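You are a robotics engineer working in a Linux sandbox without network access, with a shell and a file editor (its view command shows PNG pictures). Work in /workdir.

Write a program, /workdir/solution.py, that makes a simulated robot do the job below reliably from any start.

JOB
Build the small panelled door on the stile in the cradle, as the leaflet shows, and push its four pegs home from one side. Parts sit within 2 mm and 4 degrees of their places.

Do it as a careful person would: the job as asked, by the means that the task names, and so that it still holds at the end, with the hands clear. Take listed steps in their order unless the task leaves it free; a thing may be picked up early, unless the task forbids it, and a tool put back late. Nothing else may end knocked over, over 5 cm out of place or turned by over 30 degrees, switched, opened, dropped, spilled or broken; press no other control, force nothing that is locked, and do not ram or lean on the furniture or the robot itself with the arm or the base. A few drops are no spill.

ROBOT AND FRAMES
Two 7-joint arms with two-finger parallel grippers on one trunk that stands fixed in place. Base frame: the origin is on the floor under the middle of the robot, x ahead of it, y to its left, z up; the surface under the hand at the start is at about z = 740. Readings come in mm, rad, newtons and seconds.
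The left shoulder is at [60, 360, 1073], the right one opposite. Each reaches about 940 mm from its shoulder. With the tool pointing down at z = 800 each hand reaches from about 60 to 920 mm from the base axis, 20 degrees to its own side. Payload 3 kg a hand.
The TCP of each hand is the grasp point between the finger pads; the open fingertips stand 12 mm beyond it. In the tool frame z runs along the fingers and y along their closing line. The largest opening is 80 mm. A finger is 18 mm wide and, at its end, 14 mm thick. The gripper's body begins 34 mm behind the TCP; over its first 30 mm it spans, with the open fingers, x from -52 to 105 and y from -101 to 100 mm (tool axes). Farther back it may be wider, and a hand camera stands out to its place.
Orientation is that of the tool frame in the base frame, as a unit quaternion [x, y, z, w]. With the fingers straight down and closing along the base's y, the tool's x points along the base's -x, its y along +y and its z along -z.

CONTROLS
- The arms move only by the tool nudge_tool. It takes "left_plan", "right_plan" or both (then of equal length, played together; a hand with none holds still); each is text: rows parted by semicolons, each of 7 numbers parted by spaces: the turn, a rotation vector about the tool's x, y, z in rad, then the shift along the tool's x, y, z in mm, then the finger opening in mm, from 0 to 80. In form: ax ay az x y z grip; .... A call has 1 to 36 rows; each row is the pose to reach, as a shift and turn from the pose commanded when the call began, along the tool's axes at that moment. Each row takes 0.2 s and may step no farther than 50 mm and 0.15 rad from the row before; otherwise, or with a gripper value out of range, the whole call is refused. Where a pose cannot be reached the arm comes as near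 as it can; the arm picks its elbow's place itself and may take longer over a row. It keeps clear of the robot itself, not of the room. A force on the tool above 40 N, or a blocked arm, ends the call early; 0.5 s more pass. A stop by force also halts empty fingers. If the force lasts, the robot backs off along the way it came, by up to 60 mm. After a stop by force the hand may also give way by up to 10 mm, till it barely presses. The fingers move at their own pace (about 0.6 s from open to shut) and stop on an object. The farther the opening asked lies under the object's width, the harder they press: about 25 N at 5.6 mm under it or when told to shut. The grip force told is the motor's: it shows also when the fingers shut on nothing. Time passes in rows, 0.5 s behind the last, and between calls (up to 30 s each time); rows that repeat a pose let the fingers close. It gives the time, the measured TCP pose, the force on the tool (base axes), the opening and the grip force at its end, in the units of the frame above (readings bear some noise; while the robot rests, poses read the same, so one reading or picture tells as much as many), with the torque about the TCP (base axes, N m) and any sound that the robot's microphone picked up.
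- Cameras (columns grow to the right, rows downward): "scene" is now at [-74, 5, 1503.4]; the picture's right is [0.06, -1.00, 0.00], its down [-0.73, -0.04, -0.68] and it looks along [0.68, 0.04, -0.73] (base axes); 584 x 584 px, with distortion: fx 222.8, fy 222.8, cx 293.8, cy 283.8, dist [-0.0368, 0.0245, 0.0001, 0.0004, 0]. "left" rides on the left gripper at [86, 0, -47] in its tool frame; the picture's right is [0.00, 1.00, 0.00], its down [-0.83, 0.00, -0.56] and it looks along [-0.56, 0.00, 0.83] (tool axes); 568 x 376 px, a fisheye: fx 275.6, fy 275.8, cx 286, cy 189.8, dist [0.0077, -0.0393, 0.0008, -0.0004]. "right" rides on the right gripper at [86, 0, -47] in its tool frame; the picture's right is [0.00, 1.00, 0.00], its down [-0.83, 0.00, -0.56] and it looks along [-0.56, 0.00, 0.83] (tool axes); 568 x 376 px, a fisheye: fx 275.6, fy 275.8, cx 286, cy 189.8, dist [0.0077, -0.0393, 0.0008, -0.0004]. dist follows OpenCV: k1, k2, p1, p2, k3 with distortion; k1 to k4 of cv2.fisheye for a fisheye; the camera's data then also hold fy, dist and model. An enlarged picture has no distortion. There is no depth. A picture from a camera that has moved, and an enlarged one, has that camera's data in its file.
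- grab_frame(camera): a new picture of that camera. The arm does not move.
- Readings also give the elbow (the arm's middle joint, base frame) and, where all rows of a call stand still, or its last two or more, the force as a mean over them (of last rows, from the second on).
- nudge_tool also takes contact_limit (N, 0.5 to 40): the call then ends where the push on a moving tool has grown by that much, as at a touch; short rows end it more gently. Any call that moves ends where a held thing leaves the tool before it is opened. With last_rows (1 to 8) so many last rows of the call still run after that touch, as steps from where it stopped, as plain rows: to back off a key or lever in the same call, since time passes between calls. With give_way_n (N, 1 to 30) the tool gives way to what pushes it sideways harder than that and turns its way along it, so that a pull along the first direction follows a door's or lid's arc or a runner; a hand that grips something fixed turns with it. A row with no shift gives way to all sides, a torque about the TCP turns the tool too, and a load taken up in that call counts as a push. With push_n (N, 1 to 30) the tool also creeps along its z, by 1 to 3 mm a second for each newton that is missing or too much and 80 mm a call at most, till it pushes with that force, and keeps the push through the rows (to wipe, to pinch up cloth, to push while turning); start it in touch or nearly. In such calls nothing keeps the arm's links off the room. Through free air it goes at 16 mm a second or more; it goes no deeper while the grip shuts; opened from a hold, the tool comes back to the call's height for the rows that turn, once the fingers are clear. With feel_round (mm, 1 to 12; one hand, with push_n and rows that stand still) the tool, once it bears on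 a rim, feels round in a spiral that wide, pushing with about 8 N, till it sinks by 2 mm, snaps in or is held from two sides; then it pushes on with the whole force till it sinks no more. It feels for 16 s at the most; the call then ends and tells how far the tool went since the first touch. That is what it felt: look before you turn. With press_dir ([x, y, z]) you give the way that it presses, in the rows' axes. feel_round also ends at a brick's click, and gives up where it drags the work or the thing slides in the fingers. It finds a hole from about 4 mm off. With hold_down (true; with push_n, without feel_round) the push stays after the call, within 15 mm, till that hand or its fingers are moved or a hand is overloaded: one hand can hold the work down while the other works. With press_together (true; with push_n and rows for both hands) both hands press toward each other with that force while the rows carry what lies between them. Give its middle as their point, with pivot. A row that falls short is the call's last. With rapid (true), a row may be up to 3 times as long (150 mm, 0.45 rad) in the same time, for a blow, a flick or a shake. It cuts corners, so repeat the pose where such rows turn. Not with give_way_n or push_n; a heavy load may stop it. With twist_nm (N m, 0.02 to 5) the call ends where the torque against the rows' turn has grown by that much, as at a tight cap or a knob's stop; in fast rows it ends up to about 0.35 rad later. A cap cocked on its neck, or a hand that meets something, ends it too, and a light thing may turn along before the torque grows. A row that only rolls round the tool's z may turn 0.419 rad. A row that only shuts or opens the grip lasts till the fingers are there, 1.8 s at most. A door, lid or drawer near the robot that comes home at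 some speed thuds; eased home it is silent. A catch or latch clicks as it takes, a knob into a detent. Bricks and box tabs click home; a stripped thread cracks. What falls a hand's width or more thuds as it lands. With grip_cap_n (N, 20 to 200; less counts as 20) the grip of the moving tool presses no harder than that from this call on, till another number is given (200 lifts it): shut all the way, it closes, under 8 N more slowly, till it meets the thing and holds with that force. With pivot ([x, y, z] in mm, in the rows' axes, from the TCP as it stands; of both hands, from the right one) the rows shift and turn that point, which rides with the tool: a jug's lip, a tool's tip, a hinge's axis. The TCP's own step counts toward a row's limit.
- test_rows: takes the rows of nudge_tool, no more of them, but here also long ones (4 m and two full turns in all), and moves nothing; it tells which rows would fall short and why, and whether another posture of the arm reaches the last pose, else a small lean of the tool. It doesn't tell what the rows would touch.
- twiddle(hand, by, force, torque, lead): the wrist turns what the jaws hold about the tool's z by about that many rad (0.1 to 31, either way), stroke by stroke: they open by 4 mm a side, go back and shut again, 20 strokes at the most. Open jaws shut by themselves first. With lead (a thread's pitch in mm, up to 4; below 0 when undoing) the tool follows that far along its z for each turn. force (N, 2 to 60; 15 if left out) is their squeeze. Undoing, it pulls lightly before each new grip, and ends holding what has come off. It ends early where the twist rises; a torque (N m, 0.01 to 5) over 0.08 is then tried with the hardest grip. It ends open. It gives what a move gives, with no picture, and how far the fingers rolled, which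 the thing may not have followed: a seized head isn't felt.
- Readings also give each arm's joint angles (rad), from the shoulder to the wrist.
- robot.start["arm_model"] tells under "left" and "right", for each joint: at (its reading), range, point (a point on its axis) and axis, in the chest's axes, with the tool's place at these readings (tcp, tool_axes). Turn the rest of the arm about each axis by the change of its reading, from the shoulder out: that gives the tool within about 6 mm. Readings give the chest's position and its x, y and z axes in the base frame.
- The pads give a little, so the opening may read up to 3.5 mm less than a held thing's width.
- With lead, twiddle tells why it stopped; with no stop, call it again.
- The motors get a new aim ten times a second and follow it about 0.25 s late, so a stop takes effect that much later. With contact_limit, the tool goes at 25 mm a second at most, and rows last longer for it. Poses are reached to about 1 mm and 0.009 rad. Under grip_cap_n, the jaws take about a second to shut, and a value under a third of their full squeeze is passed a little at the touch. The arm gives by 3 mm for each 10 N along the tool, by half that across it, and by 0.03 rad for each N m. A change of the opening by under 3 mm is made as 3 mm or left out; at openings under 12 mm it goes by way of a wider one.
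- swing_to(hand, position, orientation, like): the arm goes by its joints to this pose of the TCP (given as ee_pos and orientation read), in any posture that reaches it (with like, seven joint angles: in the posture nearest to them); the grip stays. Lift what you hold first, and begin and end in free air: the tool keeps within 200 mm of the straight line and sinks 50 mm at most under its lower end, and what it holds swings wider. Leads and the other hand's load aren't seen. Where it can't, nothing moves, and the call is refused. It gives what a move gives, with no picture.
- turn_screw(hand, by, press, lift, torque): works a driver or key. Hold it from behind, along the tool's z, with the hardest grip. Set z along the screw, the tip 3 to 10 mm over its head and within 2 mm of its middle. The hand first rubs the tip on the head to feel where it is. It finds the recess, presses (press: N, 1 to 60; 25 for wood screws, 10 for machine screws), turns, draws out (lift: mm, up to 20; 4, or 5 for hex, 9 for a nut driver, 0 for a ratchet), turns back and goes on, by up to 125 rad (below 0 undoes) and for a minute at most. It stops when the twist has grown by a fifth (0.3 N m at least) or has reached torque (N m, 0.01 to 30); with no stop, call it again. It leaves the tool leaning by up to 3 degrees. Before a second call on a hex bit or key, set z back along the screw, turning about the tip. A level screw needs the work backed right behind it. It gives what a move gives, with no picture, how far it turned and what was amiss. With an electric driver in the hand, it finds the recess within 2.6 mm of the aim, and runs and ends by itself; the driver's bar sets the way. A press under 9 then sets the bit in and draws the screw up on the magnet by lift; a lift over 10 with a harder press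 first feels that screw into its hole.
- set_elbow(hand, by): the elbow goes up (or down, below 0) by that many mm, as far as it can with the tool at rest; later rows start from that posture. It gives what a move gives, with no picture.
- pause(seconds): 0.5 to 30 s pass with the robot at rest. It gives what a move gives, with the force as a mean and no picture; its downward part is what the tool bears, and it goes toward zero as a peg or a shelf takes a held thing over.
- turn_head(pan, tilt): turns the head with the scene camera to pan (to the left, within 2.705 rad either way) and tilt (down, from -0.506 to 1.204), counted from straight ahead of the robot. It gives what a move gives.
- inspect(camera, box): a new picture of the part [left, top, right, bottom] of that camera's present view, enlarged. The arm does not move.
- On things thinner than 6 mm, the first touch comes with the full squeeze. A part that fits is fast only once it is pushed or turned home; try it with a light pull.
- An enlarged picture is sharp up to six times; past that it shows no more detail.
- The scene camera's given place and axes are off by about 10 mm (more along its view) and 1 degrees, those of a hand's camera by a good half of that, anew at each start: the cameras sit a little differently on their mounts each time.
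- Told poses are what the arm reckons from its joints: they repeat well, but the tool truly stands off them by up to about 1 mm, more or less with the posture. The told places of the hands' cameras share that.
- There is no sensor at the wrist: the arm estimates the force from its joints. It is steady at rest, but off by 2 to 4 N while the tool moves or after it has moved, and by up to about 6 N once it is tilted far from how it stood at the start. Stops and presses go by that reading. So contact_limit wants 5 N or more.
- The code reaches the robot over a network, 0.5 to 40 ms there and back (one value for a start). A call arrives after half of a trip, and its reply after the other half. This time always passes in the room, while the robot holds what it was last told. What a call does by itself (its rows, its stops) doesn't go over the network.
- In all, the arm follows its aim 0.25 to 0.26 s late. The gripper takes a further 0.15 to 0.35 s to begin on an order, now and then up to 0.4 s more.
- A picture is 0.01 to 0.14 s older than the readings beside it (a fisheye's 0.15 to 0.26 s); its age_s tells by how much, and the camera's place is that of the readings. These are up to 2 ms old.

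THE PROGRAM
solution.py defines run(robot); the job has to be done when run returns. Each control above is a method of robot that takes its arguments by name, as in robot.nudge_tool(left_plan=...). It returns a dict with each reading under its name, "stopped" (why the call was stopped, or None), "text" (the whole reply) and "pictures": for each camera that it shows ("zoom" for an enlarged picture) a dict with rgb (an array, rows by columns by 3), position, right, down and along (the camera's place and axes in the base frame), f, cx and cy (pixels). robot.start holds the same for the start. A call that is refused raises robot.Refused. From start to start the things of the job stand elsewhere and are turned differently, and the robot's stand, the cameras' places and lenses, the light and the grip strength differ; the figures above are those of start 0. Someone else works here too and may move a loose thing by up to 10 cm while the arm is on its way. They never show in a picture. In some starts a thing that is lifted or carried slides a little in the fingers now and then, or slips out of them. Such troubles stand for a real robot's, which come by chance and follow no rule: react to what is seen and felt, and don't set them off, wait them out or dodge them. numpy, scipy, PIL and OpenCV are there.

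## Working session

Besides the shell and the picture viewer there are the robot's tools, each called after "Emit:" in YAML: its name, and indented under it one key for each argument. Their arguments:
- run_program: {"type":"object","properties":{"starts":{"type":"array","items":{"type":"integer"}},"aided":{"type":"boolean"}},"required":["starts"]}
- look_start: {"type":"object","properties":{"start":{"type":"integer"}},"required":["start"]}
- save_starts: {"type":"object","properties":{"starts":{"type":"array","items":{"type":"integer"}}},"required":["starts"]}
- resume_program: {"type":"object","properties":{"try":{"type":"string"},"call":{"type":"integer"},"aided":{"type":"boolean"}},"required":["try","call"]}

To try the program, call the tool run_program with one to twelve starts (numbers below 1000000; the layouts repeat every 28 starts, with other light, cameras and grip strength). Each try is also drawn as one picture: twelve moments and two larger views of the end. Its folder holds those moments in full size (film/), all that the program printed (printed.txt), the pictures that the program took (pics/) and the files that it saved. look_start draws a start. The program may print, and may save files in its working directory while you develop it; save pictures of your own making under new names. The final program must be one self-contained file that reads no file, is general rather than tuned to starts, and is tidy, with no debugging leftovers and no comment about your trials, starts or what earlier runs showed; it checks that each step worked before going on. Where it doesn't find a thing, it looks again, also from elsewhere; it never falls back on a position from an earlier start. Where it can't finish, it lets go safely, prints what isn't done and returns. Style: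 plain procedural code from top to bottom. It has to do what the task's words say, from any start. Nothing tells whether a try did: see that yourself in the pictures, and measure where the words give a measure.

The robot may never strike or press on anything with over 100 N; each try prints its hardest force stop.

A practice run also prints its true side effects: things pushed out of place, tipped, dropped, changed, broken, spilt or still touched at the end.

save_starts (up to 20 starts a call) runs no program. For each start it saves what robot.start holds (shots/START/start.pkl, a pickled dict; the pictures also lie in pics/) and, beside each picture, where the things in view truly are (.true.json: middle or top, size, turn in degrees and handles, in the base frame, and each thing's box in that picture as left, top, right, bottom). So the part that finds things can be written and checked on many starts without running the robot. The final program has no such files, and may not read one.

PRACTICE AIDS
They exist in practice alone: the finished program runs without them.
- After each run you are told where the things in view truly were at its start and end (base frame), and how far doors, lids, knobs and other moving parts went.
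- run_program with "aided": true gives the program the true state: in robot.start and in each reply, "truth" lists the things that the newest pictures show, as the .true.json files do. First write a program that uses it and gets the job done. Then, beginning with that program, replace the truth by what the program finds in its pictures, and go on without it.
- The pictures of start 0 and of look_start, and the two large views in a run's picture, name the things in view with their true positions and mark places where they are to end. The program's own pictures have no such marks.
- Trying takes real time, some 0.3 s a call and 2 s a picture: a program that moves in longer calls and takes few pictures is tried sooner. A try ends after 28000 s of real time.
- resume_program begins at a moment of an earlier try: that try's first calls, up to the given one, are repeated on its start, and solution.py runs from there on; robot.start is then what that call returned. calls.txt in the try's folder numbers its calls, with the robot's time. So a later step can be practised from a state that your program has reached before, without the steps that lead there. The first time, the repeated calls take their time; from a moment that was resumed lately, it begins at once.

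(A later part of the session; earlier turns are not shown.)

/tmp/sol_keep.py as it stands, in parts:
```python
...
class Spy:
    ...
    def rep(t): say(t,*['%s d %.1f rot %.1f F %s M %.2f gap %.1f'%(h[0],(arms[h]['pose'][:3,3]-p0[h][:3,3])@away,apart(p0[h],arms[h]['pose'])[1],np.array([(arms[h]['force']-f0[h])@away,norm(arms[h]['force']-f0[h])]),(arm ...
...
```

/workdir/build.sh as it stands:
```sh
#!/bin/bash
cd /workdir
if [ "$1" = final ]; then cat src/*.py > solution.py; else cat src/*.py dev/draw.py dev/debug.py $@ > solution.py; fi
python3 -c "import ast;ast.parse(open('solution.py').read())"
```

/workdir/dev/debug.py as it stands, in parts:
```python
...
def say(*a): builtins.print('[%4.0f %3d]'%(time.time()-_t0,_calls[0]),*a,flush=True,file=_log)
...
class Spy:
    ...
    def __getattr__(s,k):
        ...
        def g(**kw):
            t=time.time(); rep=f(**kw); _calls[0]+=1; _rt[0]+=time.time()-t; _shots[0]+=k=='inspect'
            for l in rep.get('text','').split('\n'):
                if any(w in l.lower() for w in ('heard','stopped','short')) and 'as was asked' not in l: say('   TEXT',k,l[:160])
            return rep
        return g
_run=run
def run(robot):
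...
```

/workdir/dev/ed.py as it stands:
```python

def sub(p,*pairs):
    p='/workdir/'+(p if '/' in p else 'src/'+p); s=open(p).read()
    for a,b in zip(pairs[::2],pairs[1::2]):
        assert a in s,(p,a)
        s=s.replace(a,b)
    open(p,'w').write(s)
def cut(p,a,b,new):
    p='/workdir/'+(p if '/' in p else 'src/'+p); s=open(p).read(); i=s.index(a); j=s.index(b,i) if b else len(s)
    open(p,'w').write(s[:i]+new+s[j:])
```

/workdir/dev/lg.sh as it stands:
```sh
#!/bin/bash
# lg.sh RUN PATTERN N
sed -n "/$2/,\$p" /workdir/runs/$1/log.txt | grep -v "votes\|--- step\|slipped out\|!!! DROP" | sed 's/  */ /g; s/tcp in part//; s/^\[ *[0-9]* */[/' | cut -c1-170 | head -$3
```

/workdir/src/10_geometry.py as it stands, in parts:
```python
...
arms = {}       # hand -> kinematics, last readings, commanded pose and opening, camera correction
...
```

View /workdir/runs/068_start106/film.png

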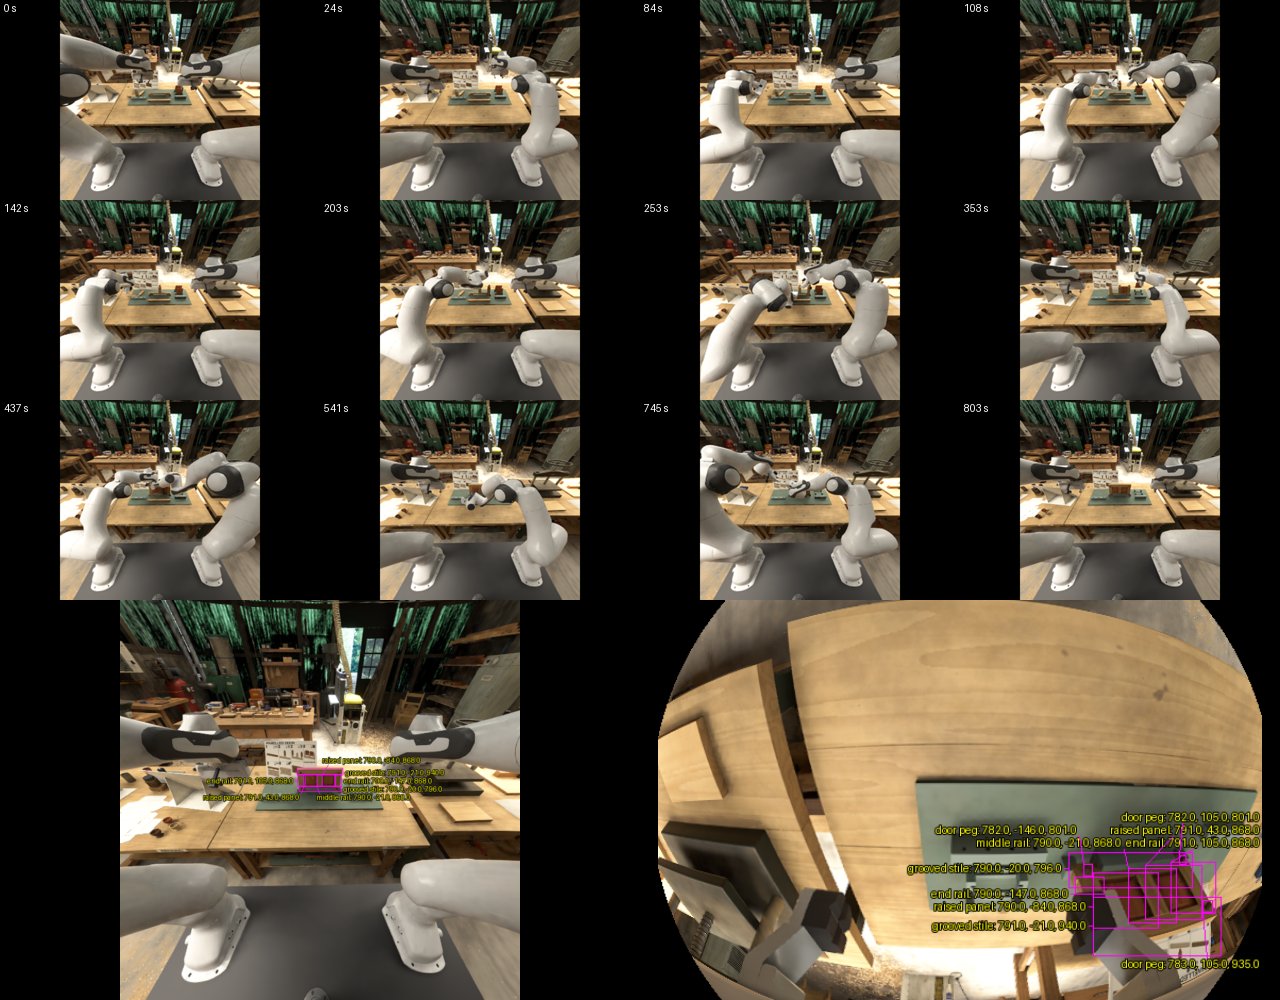

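```bash
cd /workdir; python3 - <<'EOF'
exec(open('/workdir/dev/ed.py').read())
sub('dev/debug.py','''            return rep
        return g
_run''','''            if rep.get('stopped') and (k=='swing_to' or kw.get('contact_limit') in (None,10,15)):
                h=kw.get('hand') or ('left' if 'left_plan' in kw else 'right'); say('   STOP',h,np.array(rep[h+'_ee_pos']),rep[h+'_contact_force'],rep[h+'_joint angles'],'from',arms[h]['joints'],'to',np.round(kw.get('like',0),2),np.round(kw.get('position',0)))
                pickle.dump((things,arms),open('stop_%d.pkl'%_calls[0],'wb'))
            return rep
        return g
_run''')
EOF
./build.sh; cat src/30_arm.py
```

```text
# ---------------------------------------------------------------- the arms: kinematics and clearance

def balls(radius, *axes):
    centres = grid(*axes)
    return np.c_[centres, np.full(len(centres), radius)]


PALM = np.r_[balls(19, [0], np.linspace(-84, 84, 9), (-54, -75, -96)), balls(7, (-7, 7), np.linspace(-90, 90, 15), [-41]),
             balls(28, [0], (-40, 0, 40), [-82]), balls(7, (-46, -36), (-10, 0, 10), (-52, -62, -72, -81)),
             balls(22, [90], [0], [-66]), balls(11, [42], [0], [-89]), balls(11, [62], [0], [-80]),
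             balls(26, [0], (-70, 70), [-135]), balls(49, [0], [0], (-145, -195, -245))]
FINGER = np.r_[balls(3.5, (-5.5, 0, 5.5), (3.5, 11), (-3, 3, 8.5)), balls(6, (-4.5, 4.5), [14], [-11]),
               balls(6, (-4.5, 4.5), [18.5], (-19, -28))]
PADS = grid(np.linspace(-8, 8, 5), [0], np.linspace(-5, 11, 5))
CAMERA = frame(np.array([[0, -.828, -.5607], [1, 0, 0], [0, -.5607, .828]]), (86, 0, -47))
DOWN = spin(Y, 180)


def hand_balls(opening):
    finger = FINGER + [0, opening / 2, 0, 0]
    return np.r_[PALM, finger, finger * [1, -1, 1, 1]]


def put_balls(T, spheres):
    centres = carry(T, spheres[:, :3])
    return np.concatenate([centres, np.broadcast_to(spheres[:, 3:], centres.shape[:-1] + (1,))], -1)


def set_up_arms(start):
    chest = frame(np.array(start['chest axes']).T, start['chest position'])
    for hand in HANDS:
        model = start['arm_model'][hand]
        tool = frame(Rotation.from_matrix(np.array(model['tool_axes']).T).as_matrix(), model['tcp'])
        arms[hand] = dict(at=np.array(model['at']), range=np.array(model['range']), tool=chest @ tool,
                          points=carry(chest, model['point']), axes=unit(rotate(chest[:3, :3], model['axis'])),
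                          opening=80, lens=np.eye(4), error=np.eye(4))
    note(start)
    for arm in arms.values():
        arm['aim'] = arm['pose']


def note(reply):
    for hand, arm in arms.items():
        arm['pose'] = frame(Rotation.from_quat(reply[hand + '_orientation']).as_matrix(), reply[hand + '_ee_pos'])
        arm['joints'] = np.array(reply[hand + '_joint angles'])
        arm['gap'] = reply[hand + '_finger_gap']
        arm['force'] = np.array(reply[hand + '_contact_force'])
    return reply


def forward(hand, joints):
    """Tool poses for rows of joint angles, and balls that cover the links."""
    arm = arms[hand]
    T, points, axes = np.eye(4), [], []
    for i, (point, axis) in enumerate(zip(arm['points'], arm['axes'])):
        R = turn(axis, joints[..., i] - arm['at'][i])
        T = T @ frame(R, point - R @ point)
        points.append(T[..., :3, :3] @ point + T[..., :3, 3])
        axes.append(T[..., :3, :3] @ axis)
    shoulder, elbow, wrist, plate = points[0], points[3], points[4], -SIDE[hand] * axes[5]
    root = elbow + (wrist - elbow) * .3
    root = wrist + axes[4] * ((root - wrist) * axes[4]).sum(-1, keepdims=True)
    links = [((shoulder + points[2]) / 2, 75), (elbow, 85), (root, 65), ((root + wrist) / 2, 55), (wrist, 66),
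             (wrist + 75 * plate, 52), ((root + wrist) / 2 + 60 * plate, 48)]
    return T @ arm['tool'], np.stack([np.concatenate([c, 0 * c[..., :1] + r], -1) for c, r in links], -2)


def angle_about(axis, a, b):
    return np.arctan2(np.cross(a, b) @ axis, (a * b).sum(-1) - (a @ axis) * (b @ axis))


def meet(axis_a, a, axis_b, b, branch):
    """The turns about two square axes that bring the vectors a and b together."""
    u, v = a @ axis_a, b @ axis_b
    w = branch * np.sqrt((b * b).sum(-1) - u * u - v * v)
    c = u[:, None] * axis_a + v[:, None] * axis_b + w[:, None] * np.cross(axis_a, axis_b)
    return angle_about(axis_a, a, c), angle_about(axis_b, b, c)


@np.errstate(invalid='ignore')
def postures(hand, T):
    """The joint angles that reach T, solved in closed form for each setting of the last joint."""
    arm = arms[hand]
    axes, points, limits = arm['axes'], arm['points'], arm['range']
    t7 = np.linspace(*limits[6], 140) - arm['at'][6]
    G, R7 = T @ inv(arm['tool']), turn(axes[6], -t7)
    reach = points[0] - carry(G, R7 @ (points[4] - points[6]) + points[6])
    u, v = points[4] - points[3], points[0] - points[3]
    bend = angle_about(axes[3], u, v)
    t4 = bend - np.sign(bend) * np.arccos((u @ u + v @ v - (reach ** 2).sum(1)) / (2 * norm(u) * norm(v)))
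    near = np.isfinite(t4)
    t7, t4, reach, R6 = t7[near], t4[near], reach[near], G[:3, :3] @ R7[near]
    R4, found = turn(axes[3], t4), []
    for branch in (-1, 1) if near.any() else ():
        t5, t6 = meet(axes[4], flip(R4) @ v - u, axes[5], rotate(flip(R6), reach), branch)
        R3 = R6 @ flip(R4 @ turn(axes[4], -t5) @ turn(axes[5], t6))
        for over in (-1, 1):
            t1, t2 = meet(axes[0], R3 @ axes[2], axes[1], axes[2] + 0 * reach, over)
            t3 = angle_about(axes[2], axes[1], flip(turn(axes[0], -t1) @ turn(axes[1], t2)) @ R3 @ axes[1])
            found.append(np.c_[-t1, t2, t3, t4, -t5, t6, t7] + arm['at'])
    middle = limits.mean(1)
    q = (np.concatenate(found + [np.zeros((0, 7))]) - middle + np.pi) % (2 * np.pi) - np.pi + middle
    return q[((q > limits[:, 0] + .12) & (q < limits[:, 1] - .12)).all(1) & (q[:, 3] > .66) & (abs(q[:, 0]) < 1.9)]


def nearest_posture(hand, T, like=None):
    """The joint angles for T that are most like the given or the present ones, in a list that is empty out of reach."""
    options = postures(hand, T)
    return list(options[np.argsort(norm(options - (arms[hand]['joints'] if like is None else like), axis=1))[:1]])


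def strain(hand, q):
    """Grows near the joints' limits, with a stretched arm and with the elbow swung aside."""
    limits = arms[hand]['range']
    tight = np.maximum(0, .45 - np.minimum(q - limits[:, 0], limits[:, 1] - q))
    return 12 * (tight ** 2).sum(-1) + 8 * np.maximum(0, 1 - q[..., 3]) ** 2 + .12 * (q[..., 0] ** 2 + q[..., 2] ** 2)


def obstacles(skip=()):
    """The boxes of everything but the named things: inverse poses and half sizes."""
    names = [name for name in things if name not in skip]
    if not names:
        return shift(z=-660)[None], np.array([[2000, 2000, 100.]])
    return (np.concatenate([inv(pose_of(name) @ frame(p=shape_of(name)['boxes'][:, 0])) for name in names]),
            np.concatenate([shape_of(name)['boxes'][:, 1] for name in names]))


def box_gap(spheres, boxes):
    """The least gap between each set of balls and the boxes; below 0 they overlap."""
    to_box, half = (np.float32(a) for a in boxes)
    sets = np.float32(spheres).reshape((-1,) + spheres.shape[-2:])
    gaps = []
    for s in np.array_split(sets, 1 + sets.size * len(half) // 400000):
        out = [abs(s[..., :3] @ to_box[:, k, :3].T + to_box[:, k, 3]) - half[:, k] for k in range(3)]
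        gap = np.sqrt(sum(np.maximum(d, 0) ** 2 for d in out)) + np.minimum(np.maximum(np.maximum(*out[:2]), out[2]), 0)
        gaps.append((gap.min(2) - s[..., 3]).min(1))
    return np.concatenate(gaps).reshape(spheres.shape[:-2])


def ball_gap(a, b):
    square = (a[..., :3] ** 2).sum(-1)[..., None] + (b[:, :3] ** 2).sum(1) - 2 * a[..., :3] @ b[:, :3].T
    return (np.sqrt(np.maximum(square, 0)) - a[..., 3:] - b[:, 3]).min((-1, -2))


def arm_balls(hand, q=None, load=False):
    """Balls that cover an arm and its hand, and with load also what it carries."""
    arm = arms[hand]
    T, links = forward(hand, arm['joints'] if q is None else q)
    spheres = hand_balls(arm['gap'])
    for name in held_by(hand) if load else ():
        skin = carry(things[name]['grip'], shape_of(name)['skin'][::2])
        spheres = np.r_[spheres, np.c_[skin, np.zeros(len(skin))]]
    return np.concatenate([links, put_balls(arm['pose'] if q is None else T, spheres)], -2)


def best_posture(hand, poses, boxes, clear_of=None):
    """The easiest posture at the first pose from which the arm can follow the others: cost and angles."""
    cost, stages = 0, []
    for T in poses:
        options = postures(hand, T)
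        if not len(options):
            return np.inf, None
        if stages:
            step = abs(stages[-1][:, None] - options).max(2)
            options, cost = options[step.argmin(1)], np.where(step.min(1) > .55, np.inf, cost)
        stages.append(options)
        cost = np.maximum(cost, strain(hand, options))
    links = np.concatenate(forward(hand, np.array(stages))[1], 1)
    cost = cost + np.where(box_gap(links, boxes) < 10, np.inf, 0)
    if clear_of is not None:
        cost = cost + np.where(ball_gap(links, clear_of) < 25, np.inf, 0)
    return cost.min(), stages[0][cost.argmin()]
```

Emit:
run_program:
  starts: [101,106,110,113,114,115,116,117,118,119,120,121]

```text
start 101: the program ran to its end; ended at 864 s after 759 calls; force stops 0; side effects: none; picture: runs/069_start101/film.png
truly, at the start (base frame, mm): end rail middle [839.0, 62.0, 772.0], turned -2.0 degrees; end rail middle [779.0, 277.0, 763.0], turned -11.0 degrees; middle rail middle [820.0, 196.0, 763.0], turned -54.0 degrees; raised panel middle [820.0, -410.0, 812.0], turned -90.0 degrees; raised panel middle [895.0, -410.0, 812.0], turned -90.0 degrees; grooved stile middle [672.0, -110.0, 772.0], turned -90.0 degrees; door peg middle [723.0, -355.0, 792.0], turned -90.0 degrees; door peg middle [723.0, -395.0, 792.0], turned -90.0 degrees; door peg middle [723.0, -435.0, 792.0], turned -90.0 degrees; door peg middle [723.0, -475.0, 792.0], turned -90.0 degrees; grooved stile middle [790.0, -120.0, 796.0], turned -90.0 degrees
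truly, at the end (base frame, mm): end rail middle [790.0, -246.0, 868.0], turned 90.0 degrees; end rail middle [790.0, 6.0, 868.0], turned -90.0 degrees; middle rail middle [790.0, -120.0, 868.0], turned -90.0 degrees; raised panel middle [790.0, -183.0, 868.0], turned -90.0 degrees; raised panel middle [790.0, -57.0, 868.0], turned 90.0 degrees; grooved stile middle [790.0, -120.0, 940.0], turned 90.0 degrees; door peg middle [783.0, -246.0, 935.0], turned -89.0 degrees; door peg middle [782.0, 6.0, 935.0], turned -87.0 degrees; door peg middle [782.0, -246.0, 801.0], turned -91.0 degrees; door peg middle [782.0, 6.0, 801.0], turned -90.0 degrees; grooved stile middle [790.0, -120.0, 796.0], turned -90.0 degrees
fitted 10 proud [0.6, 0.5, 0.4, 0.0, 0.9, 0.5, 0.5, 0.0, 0.0, 0.0] ['the door is built and pegged'] 1

start 106: the program ran to its end; ended at 813 s after 717 calls; force stops 0; side effects: none; picture: runs/069_start106/film.png
truly, at the start (base frame, mm): end rail middle [850.0, 261.0, 763.0], turned 63.0 degrees; end rail middle [785.0, 390.0, 763.0], turned 175.0 degrees; middle rail middle [753.0, 299.0, 833.0], turned 90.0 degrees; raised panel middle [820.0, -310.0, 812.0], turned -90.0 degrees; raised panel middle [895.0, -310.0, 812.0], turned -90.0 degrees; grooved stile middle [672.0, -10.0, 772.0], turned -90.0 degrees; door peg middle [723.0, -255.0, 792.0], turned -90.0 degrees; door peg middle [723.0, -295.0, 792.0], turned -90.0 degrees; door peg middle [723.0, -335.0, 792.0], turned -90.0 degrees; door peg middle [723.0, -375.0, 792.0], turned -90.0 degrees; grooved stile middle [790.0, -20.0, 796.0], turned -90.0 degrees; door jig board middle [790.0, -20.0, 772.0], turned -90.0 degrees
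truly, at the end (base frame, mm): end rail middle [790.0, 106.0, 868.0], turned -90.0 degrees; end rail middle [791.0, -146.0, 868.0], turned 90.0 degrees; middle rail middle [790.0, -19.0, 868.0], turned 90.0 degrees; raised panel middle [790.0, -83.0, 868.0], turned -90.0 degrees; raised panel middle [791.0, 43.0, 868.0], turned 90.0 degrees; grooved stile middle [791.0, -19.0, 940.0], turned 90.0 degrees; door peg middle [782.0, 106.0, 801.0], turned -85.0 degrees; door peg middle [782.0, -146.0, 801.0], turned -90.0 degrees; door peg middle [783.0, 107.0, 935.0], turned -87.0 degrees; door peg middle [783.0, -145.0, 935.0], turned -88.0 degrees; grooved stile middle [790.0, -20.0, 796.0], turned -90.0 degrees
fitted 10 proud [0.7, 1.1, 1.2, 0.8, 0.3, 0.9, 0.0, 0.2, 0.1, 0.0] ['the left arm stopped on its way: stopped (left hand): the arm was bloc', 'the left arm stopped on its way: stopped (left hand): the arm was bloc', 'the left arm stopped on its way: stopped (left hand): the arm was bloc', 'the door is built and pegged'] 4

start 110: the program ran to its end; ended at 884 s after 759 calls; force stops 0; side effects: none; picture: runs/069_start110/film.png
truly, at the start (base frame, mm): end rail middle [854.0, 402.0, 763.0], turned -104.0 degrees; end rail middle [713.0, 355.0, 795.0], turned 90.0 degrees; middle rail middle [856.0, 292.0, 763.0], turned -29.0 degrees; raised panel middle [820.0, -310.0, 812.0], turned -90.0 degrees; raised panel middle [895.0, -310.0, 812.0], turned -90.0 degrees; grooved stile middle [672.0, -10.0, 772.0], turned -90.0 degrees; door peg middle [723.0, -255.0, 792.0], turned -90.0 degrees; door peg middle [723.0, -295.0, 792.0], turned -90.0 degrees; door peg middle [723.0, -335.0, 792.0], turned -90.0 degrees; door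 peg middle [723.0, -375.0, 792.0], turned -90.0 degrees; grooved stile middle [790.0, -20.0, 796.0], turned -90.0 degrees
truly, at the end (base frame, mm): end rail middle [791.0, 105.0, 868.0], turned -90.0 degrees; end rail middle [791.0, -146.0, 868.0], turned 90.0 degrees; middle rail middle [790.0, -21.0, 868.0], turned 90.0 degrees; raised panel middle [790.0, -84.0, 868.0], turned -90.0 degrees; raised panel middle [790.0, 42.0, 868.0], turned 90.0 degrees; grooved stile middle [791.0, -21.0, 940.0], turned 90.0 degrees; door peg middle [782.0, 105.0, 801.0], turned -86.0 degrees; door peg middle [782.0, -146.0, 801.0], turned -90.0 degrees; door peg middle [783.0, 106.0, 935.0], turned -87.0 degrees; door peg middle [783.0, -147.0, 935.0], turned -88.0 degrees; grooved stile middle [790.0, -21.0, 796.0], turned -90.0 degrees
truly, parts that move: veneer press platen slides from 0 (shut) to 50 (open) mm: 0 at the start, 0 to 0 on the way, 0 at the end
fitted 10 proud [0.7, 1.1, 0.9, 1.0, 0.2, 0.9, 0.3, 0.0, 0.0, 0.1] ['the left arm stopped on its way: stopped (left hand): the held thing l', 'the rail 3 slipped out of the jaws', 'the door is built and pegged'] 3

start 113: the program ran to its end; ended at 893 s after 790 calls; force stops 0; side effects: none; picture: runs/069_start113/film.png
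truly, at the start (base frame, mm): end rail middle [801.0, 447.0, 763.0], turned 62.0 degrees; end rail middle [806.0, 330.0, 763.0], turned -33.0 degrees; middle rail middle [714.0, 361.0, 795.0], turned -66.0 degrees; raised panel middle [820.0, -260.0, 812.0], turned -90.0 degrees; raised panel middle [895.0, -260.0, 812.0], turned -90.0 degrees; grooved stile middle [672.0, 40.0, 772.0], turned -90.0 degrees; door peg middle [723.0, -205.0, 792.0], turned -90.0 degrees; door peg middle [723.0, -245.0, 792.0], turned -90.0 degrees; door peg middle [723.0, -285.0, 792.0], turned -90.0 degrees; door peg middle [723.0, -325.0, 792.0], turned -90.0 degrees; grooved stile middle [790.0, 30.0, 796.0], turned -90.0 degrees; door jig board middle [790.0, 30.0, 772.0], turned -90.0 degrees
truly, at the end (base frame, mm): end rail middle [790.0, 156.0, 868.0], turned -90.0 degrees; end rail middle [790.0, -96.0, 868.0], turned 90.0 degrees; middle rail middle [790.0, 30.0, 868.0], turned -90.0 degrees; raised panel middle [790.0, 94.0, 868.0], turned -90.0 degrees; raised panel middle [790.0, -32.0, 868.0], turned -90.0 degrees; grooved stile middle [790.0, 30.0, 940.0], turned -90.0 degrees; door peg middle [782.0, -96.0, 801.0], turned -92.0 degrees; door peg middle [782.0, 156.0, 801.0], turned -86.0 degrees; door peg middle [782.0, -96.0, 935.0], turned -88.0 degrees; door peg middle [783.0, 156.0, 935.0], turned -89.0 degrees; grooved stile middle [790.0, 30.0, 796.0], turned -90.0 degrees
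fitted 10 proud [0.5, 0.2, 0.5, 0.2, 0.8, 0.0, 1.1, 0.6, 0.0, 0.0] ['the rail 3 is not where it was', 'the door is built and pegged'] 2

start 114: the program ran to its end; ended at 849 s after 740 calls; force stops 0; side effects: none; picture: runs/069_start114/film.png
truly, at the start (base frame, mm): end rail middle [740.0, 420.0, 760.0], turned 97.0 degrees; end rail middle [823.0, 357.0, 763.0], turned 122.0 degrees; middle rail middle [799.0, 216.0, 763.0], turned -40.0 degrees; raised panel middle [820.0, -310.0, 812.0], turned -90.0 degrees; raised panel middle [895.0, -310.0, 812.0], turned -90.0 degrees; grooved stile middle [672.0, -10.0, 772.0], turned -90.0 degrees; door peg middle [723.0, -255.0, 792.0], turned -90.0 degrees; door peg middle [723.0, -295.0, 792.0], turned -90.0 degrees; door peg middle [723.0, -335.0, 792.0], turned -90.0 degrees; door peg middle [723.0, -375.0, 792.0], turned -90.0 degrees; grooved stile middle [790.0, -20.0, 796.0], turned -90.0 degrees
truly, at the end (base frame, mm): end rail middle [790.0, 106.0, 868.0], turned -90.0 degrees; end rail middle [790.0, -146.0, 868.0], turned 90.0 degrees; middle rail middle [790.0, -20.0, 868.0], turned -90.0 degrees; raised panel middle [790.0, -83.0, 868.0], turned -90.0 degrees; raised panel middle [790.0, 43.0, 868.0], turned 90.0 degrees; grooved stile middle [790.0, -20.0, 940.0], turned 90.0 degrees; door peg middle [782.0, 106.0, 801.0], turned -88.0 degrees; door peg middle [782.0, -146.0, 801.0], turned -89.0 degrees; door peg middle [782.0, 106.0, 935.0], turned -88.0 degrees; door peg middle [782.0, -145.0, 935.0], turned -89.0 degrees; grooved stile middle [790.0, -20.0, 796.0], turned -90.0 degrees
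fitted 10 proud [0.6, 0.5, 0.3, 0.1, 0.1, 1.1, 0.2, 0.2, 0.0, 0.0] ['the door is built and pegged'] 1

start 115: the program ran to its end; ended at 863 s after 748 calls; force stops 0; side effects: none; picture: runs/069_start115/film.png
truly, at the start (base frame, mm): end rail middle [832.0, 176.0, 763.0], turned -62.0 degrees; end rail middle [648.0, 413.0, 760.0], turned -121.0 degrees; middle rail middle [846.0, 282.0, 763.0], turned 87.0 degrees; raised panel middle [820.0, -360.0, 812.0], turned -90.0 degrees; raised panel middle [895.0, -360.0, 812.0], turned -90.0 degrees; grooved stile middle [672.0, -60.0, 772.0], turned -90.0 degrees; door peg middle [723.0, -305.0, 792.0], turned -90.0 degrees; door peg middle [723.0, -345.0, 792.0], turned -90.0 degrees; door peg middle [723.0, -385.0, 792.0], turned -90.0 degrees; door peg middle [723.0, -425.0, 792.0], turned -90.0 degrees; grooved stile middle [790.0, -70.0, 796.0], turned -90.0 degrees
truly, at the end (base frame, mm): end rail middle [790.0, -195.0, 868.0], turned 90.0 degrees; end rail middle [790.0, 56.0, 868.0], turned -90.0 degrees; middle rail middle [790.0, -70.0, 868.0], turned 90.0 degrees; raised panel middle [790.0, -133.0, 868.0], turned -90.0 degrees; raised panel middle [790.0, -6.0, 868.0], turned 90.0 degrees; grooved stile middle [791.0, -70.0, 940.0], turned 90.0 degrees; door peg middle [782.0, -196.0, 801.0], turned -89.0 degrees; door peg middle [783.0, -196.0, 935.0], turned -88.0 degrees; door peg middle [783.0, 56.0, 935.0], turned -85.0 degrees; door peg middle [782.0, 57.0, 801.0], turned -89.0 degrees; grooved stile middle [790.0, -69.0, 796.0], turned -90.0 degrees
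fitted 10 proud [0.7, 0.5, 1.3, 0.4, 0.3, 0.7, 0.6, 0.0, 0.1, 0.0] ['the door is built and pegged'] 1

start 116: the program ran to its end; ended at 932 s after 809 calls; force stops 0; side effects: none; picture: runs/069_start116/film.png
truly, at the start (base frame, mm): end rail middle [829.0, 360.0, 763.0], turned 43.0 degrees; end rail middle [763.0, 166.0, 775.0], turned 151.0 degrees; middle rail middle [804.0, 303.0, 763.0], turned 27.0 degrees; raised panel middle [820.0, -310.0, 812.0], turned -90.0 degrees; raised panel middle [895.0, -310.0, 812.0], turned -90.0 degrees; grooved stile middle [672.0, -10.0, 772.0], turned -90.0 degrees; door peg middle [723.0, -255.0, 792.0], turned -90.0 degrees; door peg middle [723.0, -295.0, 792.0], turned -90.0 degrees; door peg middle [723.0, -335.0, 792.0], turned -90.0 degrees; door peg middle [723.0, -375.0, 792.0], turned -90.0 degrees; grooved stile middle [790.0, -21.0, 796.0], turned -90.0 degrees; door jig board middle [790.0, -20.0, 772.0], turned -90.0 degrees
truly, at the end (base frame, mm): end rail middle [791.0, -146.0, 868.0], turned 90.0 degrees; end rail middle [791.0, 106.0, 868.0], turned -90.0 degrees; middle rail middle [790.0, -20.0, 868.0], turned 90.0 degrees; raised panel middle [790.0, -84.0, 868.0], turned -90.0 degrees; raised panel middle [790.0, 43.0, 868.0], turned 90.0 degrees; grooved stile middle [791.0, -20.0, 940.0], turned 90.0 degrees; door peg middle [782.0, 107.0, 801.0], turned -88.0 degrees; door peg middle [782.0, -145.0, 801.0], turned -91.0 degrees; door peg middle [783.0, 106.0, 935.0], turned -87.0 degrees; door peg middle [783.0, -146.0, 935.0], turned -88.0 degrees; grooved stile middle [790.0, -20.0, 796.0], turned -90.0 degrees
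fitted 10 proud [0.6, 0.3, 0.4, 0.6, 0.2, 1.1, 0.1, 0.1, 0.1, 0.0] ['the door is built and pegged'] 1

start 117: the program ran to its end; ended at 824 s after 751 calls; force stops 0; side effects: none; picture: runs/069_start117/film.png
truly, at the start (base frame, mm): end rail middle [716.0, 333.0, 795.0], turned 89.0 degrees; end rail middle [790.0, 516.0, 762.0], turned -122.0 degrees; middle rail middle [704.0, 406.0, 792.0], turned -90.0 degrees; raised panel middle [820.0, -210.0, 812.0], turned -90.0 degrees; raised panel middle [895.0, -210.0, 812.0], turned -90.0 degrees; grooved stile middle [672.0, 90.0, 772.0], turned -90.0 degrees; door peg middle [723.0, -155.0, 792.0], turned -90.0 degrees; door peg middle [723.0, -195.0, 792.0], turned -90.0 degrees; door peg middle [723.0, -235.0, 792.0], turned -90.0 degrees; door peg middle [723.0, -275.0, 792.0], turned -90.0 degrees; grooved stile middle [790.0, 80.0, 796.0], turned -90.0 degrees
truly, at the end (base frame, mm): end rail middle [790.0, 206.0, 868.0], turned -90.0 degrees; end rail middle [790.0, -46.0, 868.0], turned 90.0 degrees; middle rail middle [790.0, 80.0, 868.0], turned -90.0 degrees; raised panel middle [790.0, 16.0, 868.0], turned -90.0 degrees; raised panel middle [790.0, 143.0, 868.0], turned -90.0 degrees; grooved stile middle [790.0, 79.0, 940.0], turned -90.0 degrees; door peg middle [782.0, -47.0, 801.0], turned -92.0 degrees; door peg middle [783.0, 206.0, 801.0], turned -89.0 degrees; door peg middle [783.0, 205.0, 935.0], turned -88.0 degrees; door peg middle [783.0, -47.0, 935.0], turned -87.0 degrees; grooved stile middle [790.0, 80.0, 796.0], turned -90.0 degrees
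fitted 10 proud [0.5, 0.6, 0.4, 0.4, 0.8, 0.5, 0.3, 0.1, 0.0, 0.0] ['the door is built and pegged'] 1

start 118: the program ran to its end; ended at 875 s after 656 calls; force stops 0; side effects: none; picture: runs/069_start118/film.png
truly, at the start (base frame, mm): end rail middle [805.0, 291.0, 763.0], turned -180.0 degrees; end rail middle [873.0, 110.0, 763.0], turned 92.0 degrees; middle rail middle [717.0, 155.0, 795.0], turned 96.0 degrees; raised panel middle [820.0, -410.0, 812.0], turned -90.0 degrees; raised panel middle [895.0, -410.0, 812.0], turned -90.0 degrees; grooved stile middle [672.0, -110.0, 772.0], turned -90.0 degrees; door peg middle [723.0, -355.0, 792.0], turned -90.0 degrees; door peg middle [723.0, -395.0, 792.0], turned -90.0 degrees; door peg middle [723.0, -435.0, 792.0], turned -90.0 degrees; door peg middle [723.0, -475.0, 792.0], turned -90.0 degrees; grooved stile middle [790.0, -120.0, 796.0], turned -90.0 degrees
truly, at the end (base frame, mm): end rail middle [790.0, -246.0, 868.0], turned 89.0 degrees; end rail middle [790.0, 7.0, 868.0], turned -90.0 degrees; middle rail middle [790.0, -120.0, 868.0], turned -90.0 degrees; raised panel middle [791.0, -183.0, 868.0], turned -90.0 degrees; raised panel middle [790.0, -57.0, 868.0], turned 90.0 degrees; grooved stile middle [402.0, 213.0, 751.0], turned -63.0 degrees; door peg middle [723.0, -355.0, 792.0], turned -90.0 degrees; door peg middle [723.0, -395.0, 792.0], turned -90.0 degrees; door peg middle [723.0, -435.0, 792.0], turned -90.0 degrees; door peg middle [723.0, -475.0, 792.0], turned -90.0 degrees; grooved stile middle [790.0, -120.0, 796.0], turned -90.0 degrees
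fitted 5 proud [0.5, 0.3, 0.1, 0.0, 0.0] ['the right arm stopped on its way: stopped (right hand): the held thing', 'the top stile slipped out of the jaws', 'the right arm stopped on its way: stopped (right hand): the held thing', 'the top stile slipped out of the jaws', 'the right arm stopped on its way: stopped (right hand): the held thing', 'not in place: top stile, lower left peg, lower right peg, upper left p'] 9

start 119: the simulator could not run this start; take another

start 120: the program ran to its end; ended at 732 s after 552 calls; force stops 0; side effects: none; picture: runs/069_start120/film.png
truly, at the start (base frame, mm): end rail middle [837.0, 444.0, 763.0], turned -112.0 degrees; end rail middle [776.0, 320.0, 783.0], turned -10.0 degrees; middle rail middle [828.0, 316.0, 763.0], turned -65.0 degrees; raised panel middle [820.0, -210.0, 812.0], turned -90.0 degrees; raised panel middle [895.0, -210.0, 812.0], turned -90.0 degrees; grooved stile middle [672.0, 90.0, 772.0], turned -90.0 degrees; door peg middle [723.0, -155.0, 792.0], turned -90.0 degrees; door peg middle [723.0, -195.0, 792.0], turned -90.0 degrees; door peg middle [723.0, -235.0, 792.0], turned -90.0 degrees; door peg middle [723.0, -275.0, 792.0], turned -90.0 degrees; grooved stile middle [790.0, 80.0, 796.0], turned -90.0 degrees
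truly, at the end (base frame, mm): end rail middle [791.0, -46.0, 868.0], turned 90.0 degrees; end rail middle [790.0, 206.0, 868.0], turned -90.0 degrees; middle rail middle [790.0, 80.0, 868.0], turned -90.0 degrees; raised panel middle [790.0, 16.0, 868.0], turned -90.0 degrees; raised panel middle [595.0, -32.0, 754.0], turned 0.0 degrees; grooved stile middle [526.0, 262.0, 758.0], turned 180.0 degrees; door peg middle [723.0, -155.0, 792.0], turned -90.0 degrees; door peg middle [723.0, -195.0, 792.0], turned -90.0 degrees; door peg middle [723.0, -235.0, 792.0], turned -90.0 degrees; door peg middle [723.0, -275.0, 792.0], turned -90.0 degrees; grooved stile middle [790.0, 80.0, 796.0], turned -90.0 degrees
fitted 4 proud [1.8, 0.1, 0.4, 0.3] ['no free way for the right arm', 'there is no grip on the panel', 'there is no grip on the panel', 'there is no grip on the panel', 'there is no grip on the panel', 'not in place: left panel, top stile, lower left peg, lower right peg, '] 8

start 121: the program ran to its end; ended at 1012 s after 865 calls; force stops 0; side effects: none; picture: runs/069_start121/film.png
truly, at the start (base frame, mm): end rail middle [844.0, 324.0, 763.0], turned -166.0 degrees; end rail middle [752.0, 423.0, 759.0], turned 102.0 degrees; middle rail middle [793.0, 263.0, 763.0], turned -17.0 degrees; raised panel middle [820.0, -310.0, 812.0], turned -90.0 degrees; raised panel middle [895.0, -310.0, 812.0], turned -90.0 degrees; grooved stile middle [672.0, -10.0, 772.0], turned -90.0 degrees; door peg middle [723.0, -255.0, 792.0], turned -90.0 degrees; door peg middle [723.0, -295.0, 792.0], turned -90.0 degrees; door peg middle [723.0, -335.0, 792.0], turned -90.0 degrees; door peg middle [723.0, -375.0, 792.0], turned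 -90.0 degrees; grooved stile middle [790.0, -20.0, 796.0], turned -90.0 degrees; door jig board middle [790.0, -20.0, 772.0], turned -90.0 degrees
truly, at the end (base frame, mm): end rail middle [791.0, 106.0, 868.0], turned -90.0 degrees; end rail middle [791.0, -146.0, 868.0], turned 90.0 degrees; middle rail middle [790.0, -20.0, 868.0], turned 90.0 degrees; raised panel middle [790.0, -84.0, 868.0], turned -90.0 degrees; raised panel middle [790.0, 43.0, 868.0], turned 90.0 degrees; grooved stile middle [791.0, -20.0, 940.0], turned 90.0 degrees; door peg middle [782.0, 106.0, 801.0], turned -87.0 degrees; door peg middle [782.0, -146.0, 801.0], turned -89.0 degrees; door peg middle [783.0, 106.0, 935.0], turned -85.0 degrees; door peg middle [783.0, -146.0, 935.0], turned -88.0 degrees; grooved stile middle [790.0, -20.0, 796.0], turned -90.0 degrees
fitted 10 proud [0.6, 0.7, 0.8, 0.6, 0.5, 0.6, 0.4, 0.0, 0.1, 0.2] ['the rail 2 sticks to another rail', 'the door is built and pegged'] 2
```

```bash
cd /workdir; echo 106; grep -B4 -A3 "STOP" runs/069_start106/log.txt | grep -v "votes\|--- step\|TEXT" | sed 's/  */ /g' | cut -c1-290 | head -16; echo; echo 118; dev/lg.sh 069_start118 "take top stile" 60 | grep -v "TEXT\|STOP"
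```

```text
106
[ 275 70] take rail 1 middle rail left w 22.0 skew 0 tcp in part [ 0. 2.9 20.78] z [ 0.03 -0.97 -0.26] from None
[ 293 73] STOP left [746. 413.9 909.9] [-1.0, -1.9, 0.7] [-0.176, 0.881, -0.222, 1.309, 1.108, 1.613, 0.152] from [-0.24 0.68 -0.21 1.25 0.61 1.48 -0.86] to [-0.14 0.99 -0.24 1.33 1.37 1.7 0.64] [748. 370. 872.]
[ 293 73] !!! the left arm stopped on its way: stopped (left hand): the arm was blocked; the commanded pose is now the measured one
[ 294 73] take rail 1 middle rail left w 22.0 skew 0 tcp in part [ 0. 2.9 20.78] z [ 0.03 -0.97 -0.26] from None
[ 296 75] STOP left [748.1 410.1 909.9] [-0.3, -2.2, 0.2] [-0.178, 0.892, -0.215, 1.295, 1.117, 1.621, 0.192] from [-0.18 0.88 -0.22 1.31 1.11 1.61 0.15] to [-0.14 0.99 -0.24 1.33 1.37 1.7 0.64] [748. 370. 872.]
[ 296 75] !!! the left arm stopped on its way: stopped (left hand): the arm was blocked; the commanded pose is now the measured one
[ 297 75] take rail 1 middle rail left w 22.0 skew 0 tcp in part [ 0. 2.9 20.78] z [ 0.03 -0.97 -0.26] from None
[ 298 77] STOP left [749.3 407.5 909.1] [-1.6, -2.5, -0.7] [-0.182, 0.901, -0.209, 1.286, 1.126, 1.628, 0.227] from [-0.18 0.89 -0.21 1.3 1.12 1.62 0.19] to [-0.14 0.99 -0.24 1.33 1.37 1.7 0.64] [748. 370. 872.]
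[ 298 77] !!! the left arm stopped on its way: stopped (left hand): the arm was blocked; the commanded pose is now the measured one
[ 299 77] take rail 1 middle rail left w 22.0 skew 0 tcp in part [ 0. 2.9 20.78] z [ 0.03 -0.97 -0.26] from None

118
[423] take top stile stile right w 22.0 skew 0  [ 0. 25. -11.] z [ 0. -0. -1.] from None
[429] refit v29 top stile score 0.94 n [165] moved [-0.1 -1.6 -0.8 -0. -0.3 0. ] at [ 672.6 -112. 772.7] views [0.64] [0.3]
[433] gap right 22.1
[437] refit v30 top stile score 0.84 n [121] moved [-0.9 -0.5 0.6 -0.3 -1.5 0. ] at [ 673.8 -112.6 832. ] views [0.56] [0.3] gap 22.1
[439] !!! the right arm stopped on its way: stopped (right hand): the held thing left the tool; the commanded pose is now the measured one
[440] gap right 0.0
[472] pick_out top stile 0.82 [554.54 2.54 758.41]
[472] take top stile stile left w 40.0 skew 0  [ 6.6 -26.5 0. ] z [ 0.39 -0.38 -0.84] from None
[479] refit v31 top stile score 0.92 n [209] moved [ 0.1 -0.1 -0. -0. -0.1 -0.1] at [554.5 2.6 758.4] views [0.65] [0.9]
[483] gap left 40.0
[487] refit v32 top stile score 0.89 n [108] moved [-0.2 1.1 -0.2 0.2 -0.7 0.1] at [554.9 1.9 818.5] views [0.45] [0.5] gap 40.0
[497] take top stile stile right w 22.0 skew 0  [ 0. 25.78 -10.9 ] z [ 0.56 0.77 -0.31] from left
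[504] refit v33 top stile score 0.89 n [177] moved [ 0.6 -3.5 2. -0.1 -1.1 0. ] at [599.4 -32.5 928. ] views [0.58] [0.8] gap 40.0
[508] gap right 22.1
[516] refit v34 top stile score 0.83 n [73] moved [-0. 0.6 -0.6 -0.1 0.8 -0.1] at [599.5 -32.8 928.2] views [0.44] [0.2] gap 22.1
[519] !!! the right arm stopped on its way: stopped (right hand): the held thing left the tool; the commanded pose is now the measured one
[520] gap right 0.0
[551] pick_out top stile 0.86 [557.1 -38.94 768.53]
[551] take top stile stile right w 22.0 skew 0  [ 0. -0. -3.] z [ 0.06 0. -1. ] from None
[557] refit v35 top stile score 0.85 n [184] moved [-0.4 -2.1 -0.2 0. -1.3 0. ] at [555.4 -40.2 768.4] views [0.57] [0.3]
[561] gap right 22.1
[565] refit v36 top stile score 0.74 n [106] moved [0.6 1.8 1.2 0.2 0.1 0.2] at [556.6 -39. 827.1] views [0.27] [0.1] gap 22.1
[567] !!! the right arm stopped on its way: stopped (right hand): the held thing left the tool; the commanded pose is now the measured one
[568] gap right 0.0
[600] pick_out top stile 0.70 [572.69 -36.12 759.97]
[600] take top stile stile left w 40.0 skew 0  [ -6.6 -26.5 0. ] z [ 0.51 -0.19 -0.84] from None
[607] refit v37 top stile score 0.90 n [211] moved [-0. -0.2 0.1 0. -0.7 0.1] at [572.5 -36.1 759.8] views [0.66] [0.7]
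[611] gap left 40.0
[615] refit v38 top stile score 0.89 n [109] moved [ 0.9 -0.1 0.2 0. 1.5 -0.3] at [572.5 -35.7 819.1] views [0.41] [0.6] gap 40.0
[624] take top stile stile right w 22.0 skew 0  [ 0. 25.78 -10.9 ] z [ 0.5 0.71 -0.5 ] from left
[631] refit v39 top stile score 0.86 n [174] moved [-0.7 3.3 -0.1 0.4 -0.4 -0.1] at [598.4 -37. 927.5] views [0.61] [0.5] gap 40.0
[635] gap right 22.1
[644] refit v40 top stile score 0.85 n [79] moved [ 0.3 1.1 0.5 0.1 -0.1 -0.1] at [598.1 -37.1 925.8] views [0.59] [0.5] gap 22.1
[647] !!! the right arm stopped on its way: stopped (right hand): the held thing left the tool; the commanded pose is now the measured one
[647] set down right
[652] push right asked 47.8 went 46.8 limit 10 True F [-0.1 0.8 0.2]
[656] !!! not in place: top stile, lower left peg, lower right peg, upper left peg, upper right peg
[656] end; robot time 1150
```

```bash
cd /workdir; echo 120; dev/lg.sh 069_start120 "take far panel" 60 | grep -v "TEXT"
```

```text
120
[349] take far panel panel right w 14.0 skew -12  [ 0. -8.78 31.9 ] z [ 0. 0.26 -0.97] from None
[355] refit v27 far panel score 0.77 n [331] moved [-0. -0.1 0.3 -0.1 -0. -0. ] at [ 895.4 -210.1 811.5] views [0.63] [0.3]
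[359] gap right 17.0
[365] refit v28 far panel score 0.72 n [269] moved [ 0.5 0.4 -2.4 -0. -0.1 -0.1] at [ 905.6 -210.1 876. ] views [0.52] [0.5] gap 13.9
[371] STOP right [582.3 -42.3 889.5] [1.1, 1.2, -0.9] [0.209, 0.536, 0.068, 2.112, 1.766, 1.22, -2.543] from [ 0.21 0.57 0.02 2.11 1.64 1.23 -2.16] to [ 0.27 0.49 0.07 2.
[371] !!! the right arm stopped on its way: stopped (right hand): the held thing left the tool; the commanded pose is now the measured one
[372] gap right 0.0
[404] pick_out far panel 0.61 [595.21 -32.2 753.47]
[404] put aside top stile
[405] take top stile stile left w 22.0 skew 0  [ 0. 25. -11.] z [ 0. 0. -1.] from None
[411] refit v29 top stile score 0.93 n [191] moved [-0. -0.6 0.1 0. -0.7 -0. ] at [672.6 89.2 771.5] views [0.65] [0.7]
[415] gap left 22.1
[419] refit v30 top stile score 0.85 n [117] moved [-0.3 -0.6 0.3 0.1 -0.1 0. ] at [672.8 88.8 831.3] views [0.59] [0.7] gap 22.1
[424] take top stile stile right w 40.0 skew 0  [ 6.9 -25.78 0. ] z [ 0.43 0.49 -0.76] from left
[430] refit v31 top stile score 0.82 n [186] moved [ 0.6 1.1 0.3 -0.1 0.9 0.4] at [599.5 23.7 929.1] views [0.57] [0.2] gap 22.1
[434] gap right 40.1
[443] refit v32 top stile score 0.78 n [105] moved [-0. -0.8 -0.4 0.2 -0.4 -0.1] at [600.6 24.3 929.5] views [0.64] [0.3] gap 40.1
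[443] !!! no free way for the right arm
[444] gap right 40.1
[444] put aside top stile
[452] refit v33 top stile score 0.84 n [107] moved [ 0.4 0.2 -0.3 -0. -0.1 -0.3] at [525.4 260.2 804.8] views [0.32] [0.1] gap 40.1
[453] STOP right [502. 261.1 773.6] [0.4, 1.7, -3.0] [0.684, 1.075, 0.421, 1.281, -0.817, 0.819, -1.696] from [ 0.66 1. 0.45 1.32 -0.8 0.85 -1.71] to 0 0
[454] push right asked 8.0 went 0.6 limit 8 False F [-0.5 1.5 -1.7]
[459] refit v34 top stile score 0.88 n [191] moved [ 7.8 0.5 1.2 0.4 0.3 -2.6] at [525.2 262.1 758.1] views [0.61] [1.1]
[459] !!! there is no grip on the panel
[491] pick_out far panel 0.61 [594.56 -32.23 753.43]
[491] !!! there is no grip on the panel
[521] pick_out far panel 0.61 [594.4 -32.28 753.55]
[521] !!! there is no grip on the panel
[551] pick_out far panel 0.61 [594.46 -32.25 753.47]
[551] !!! there is no grip on the panel
[552] !!! not in place: left panel, top stile, lower left peg, lower right peg, upper left peg, upper right peg
[552] end; robot time 913
```

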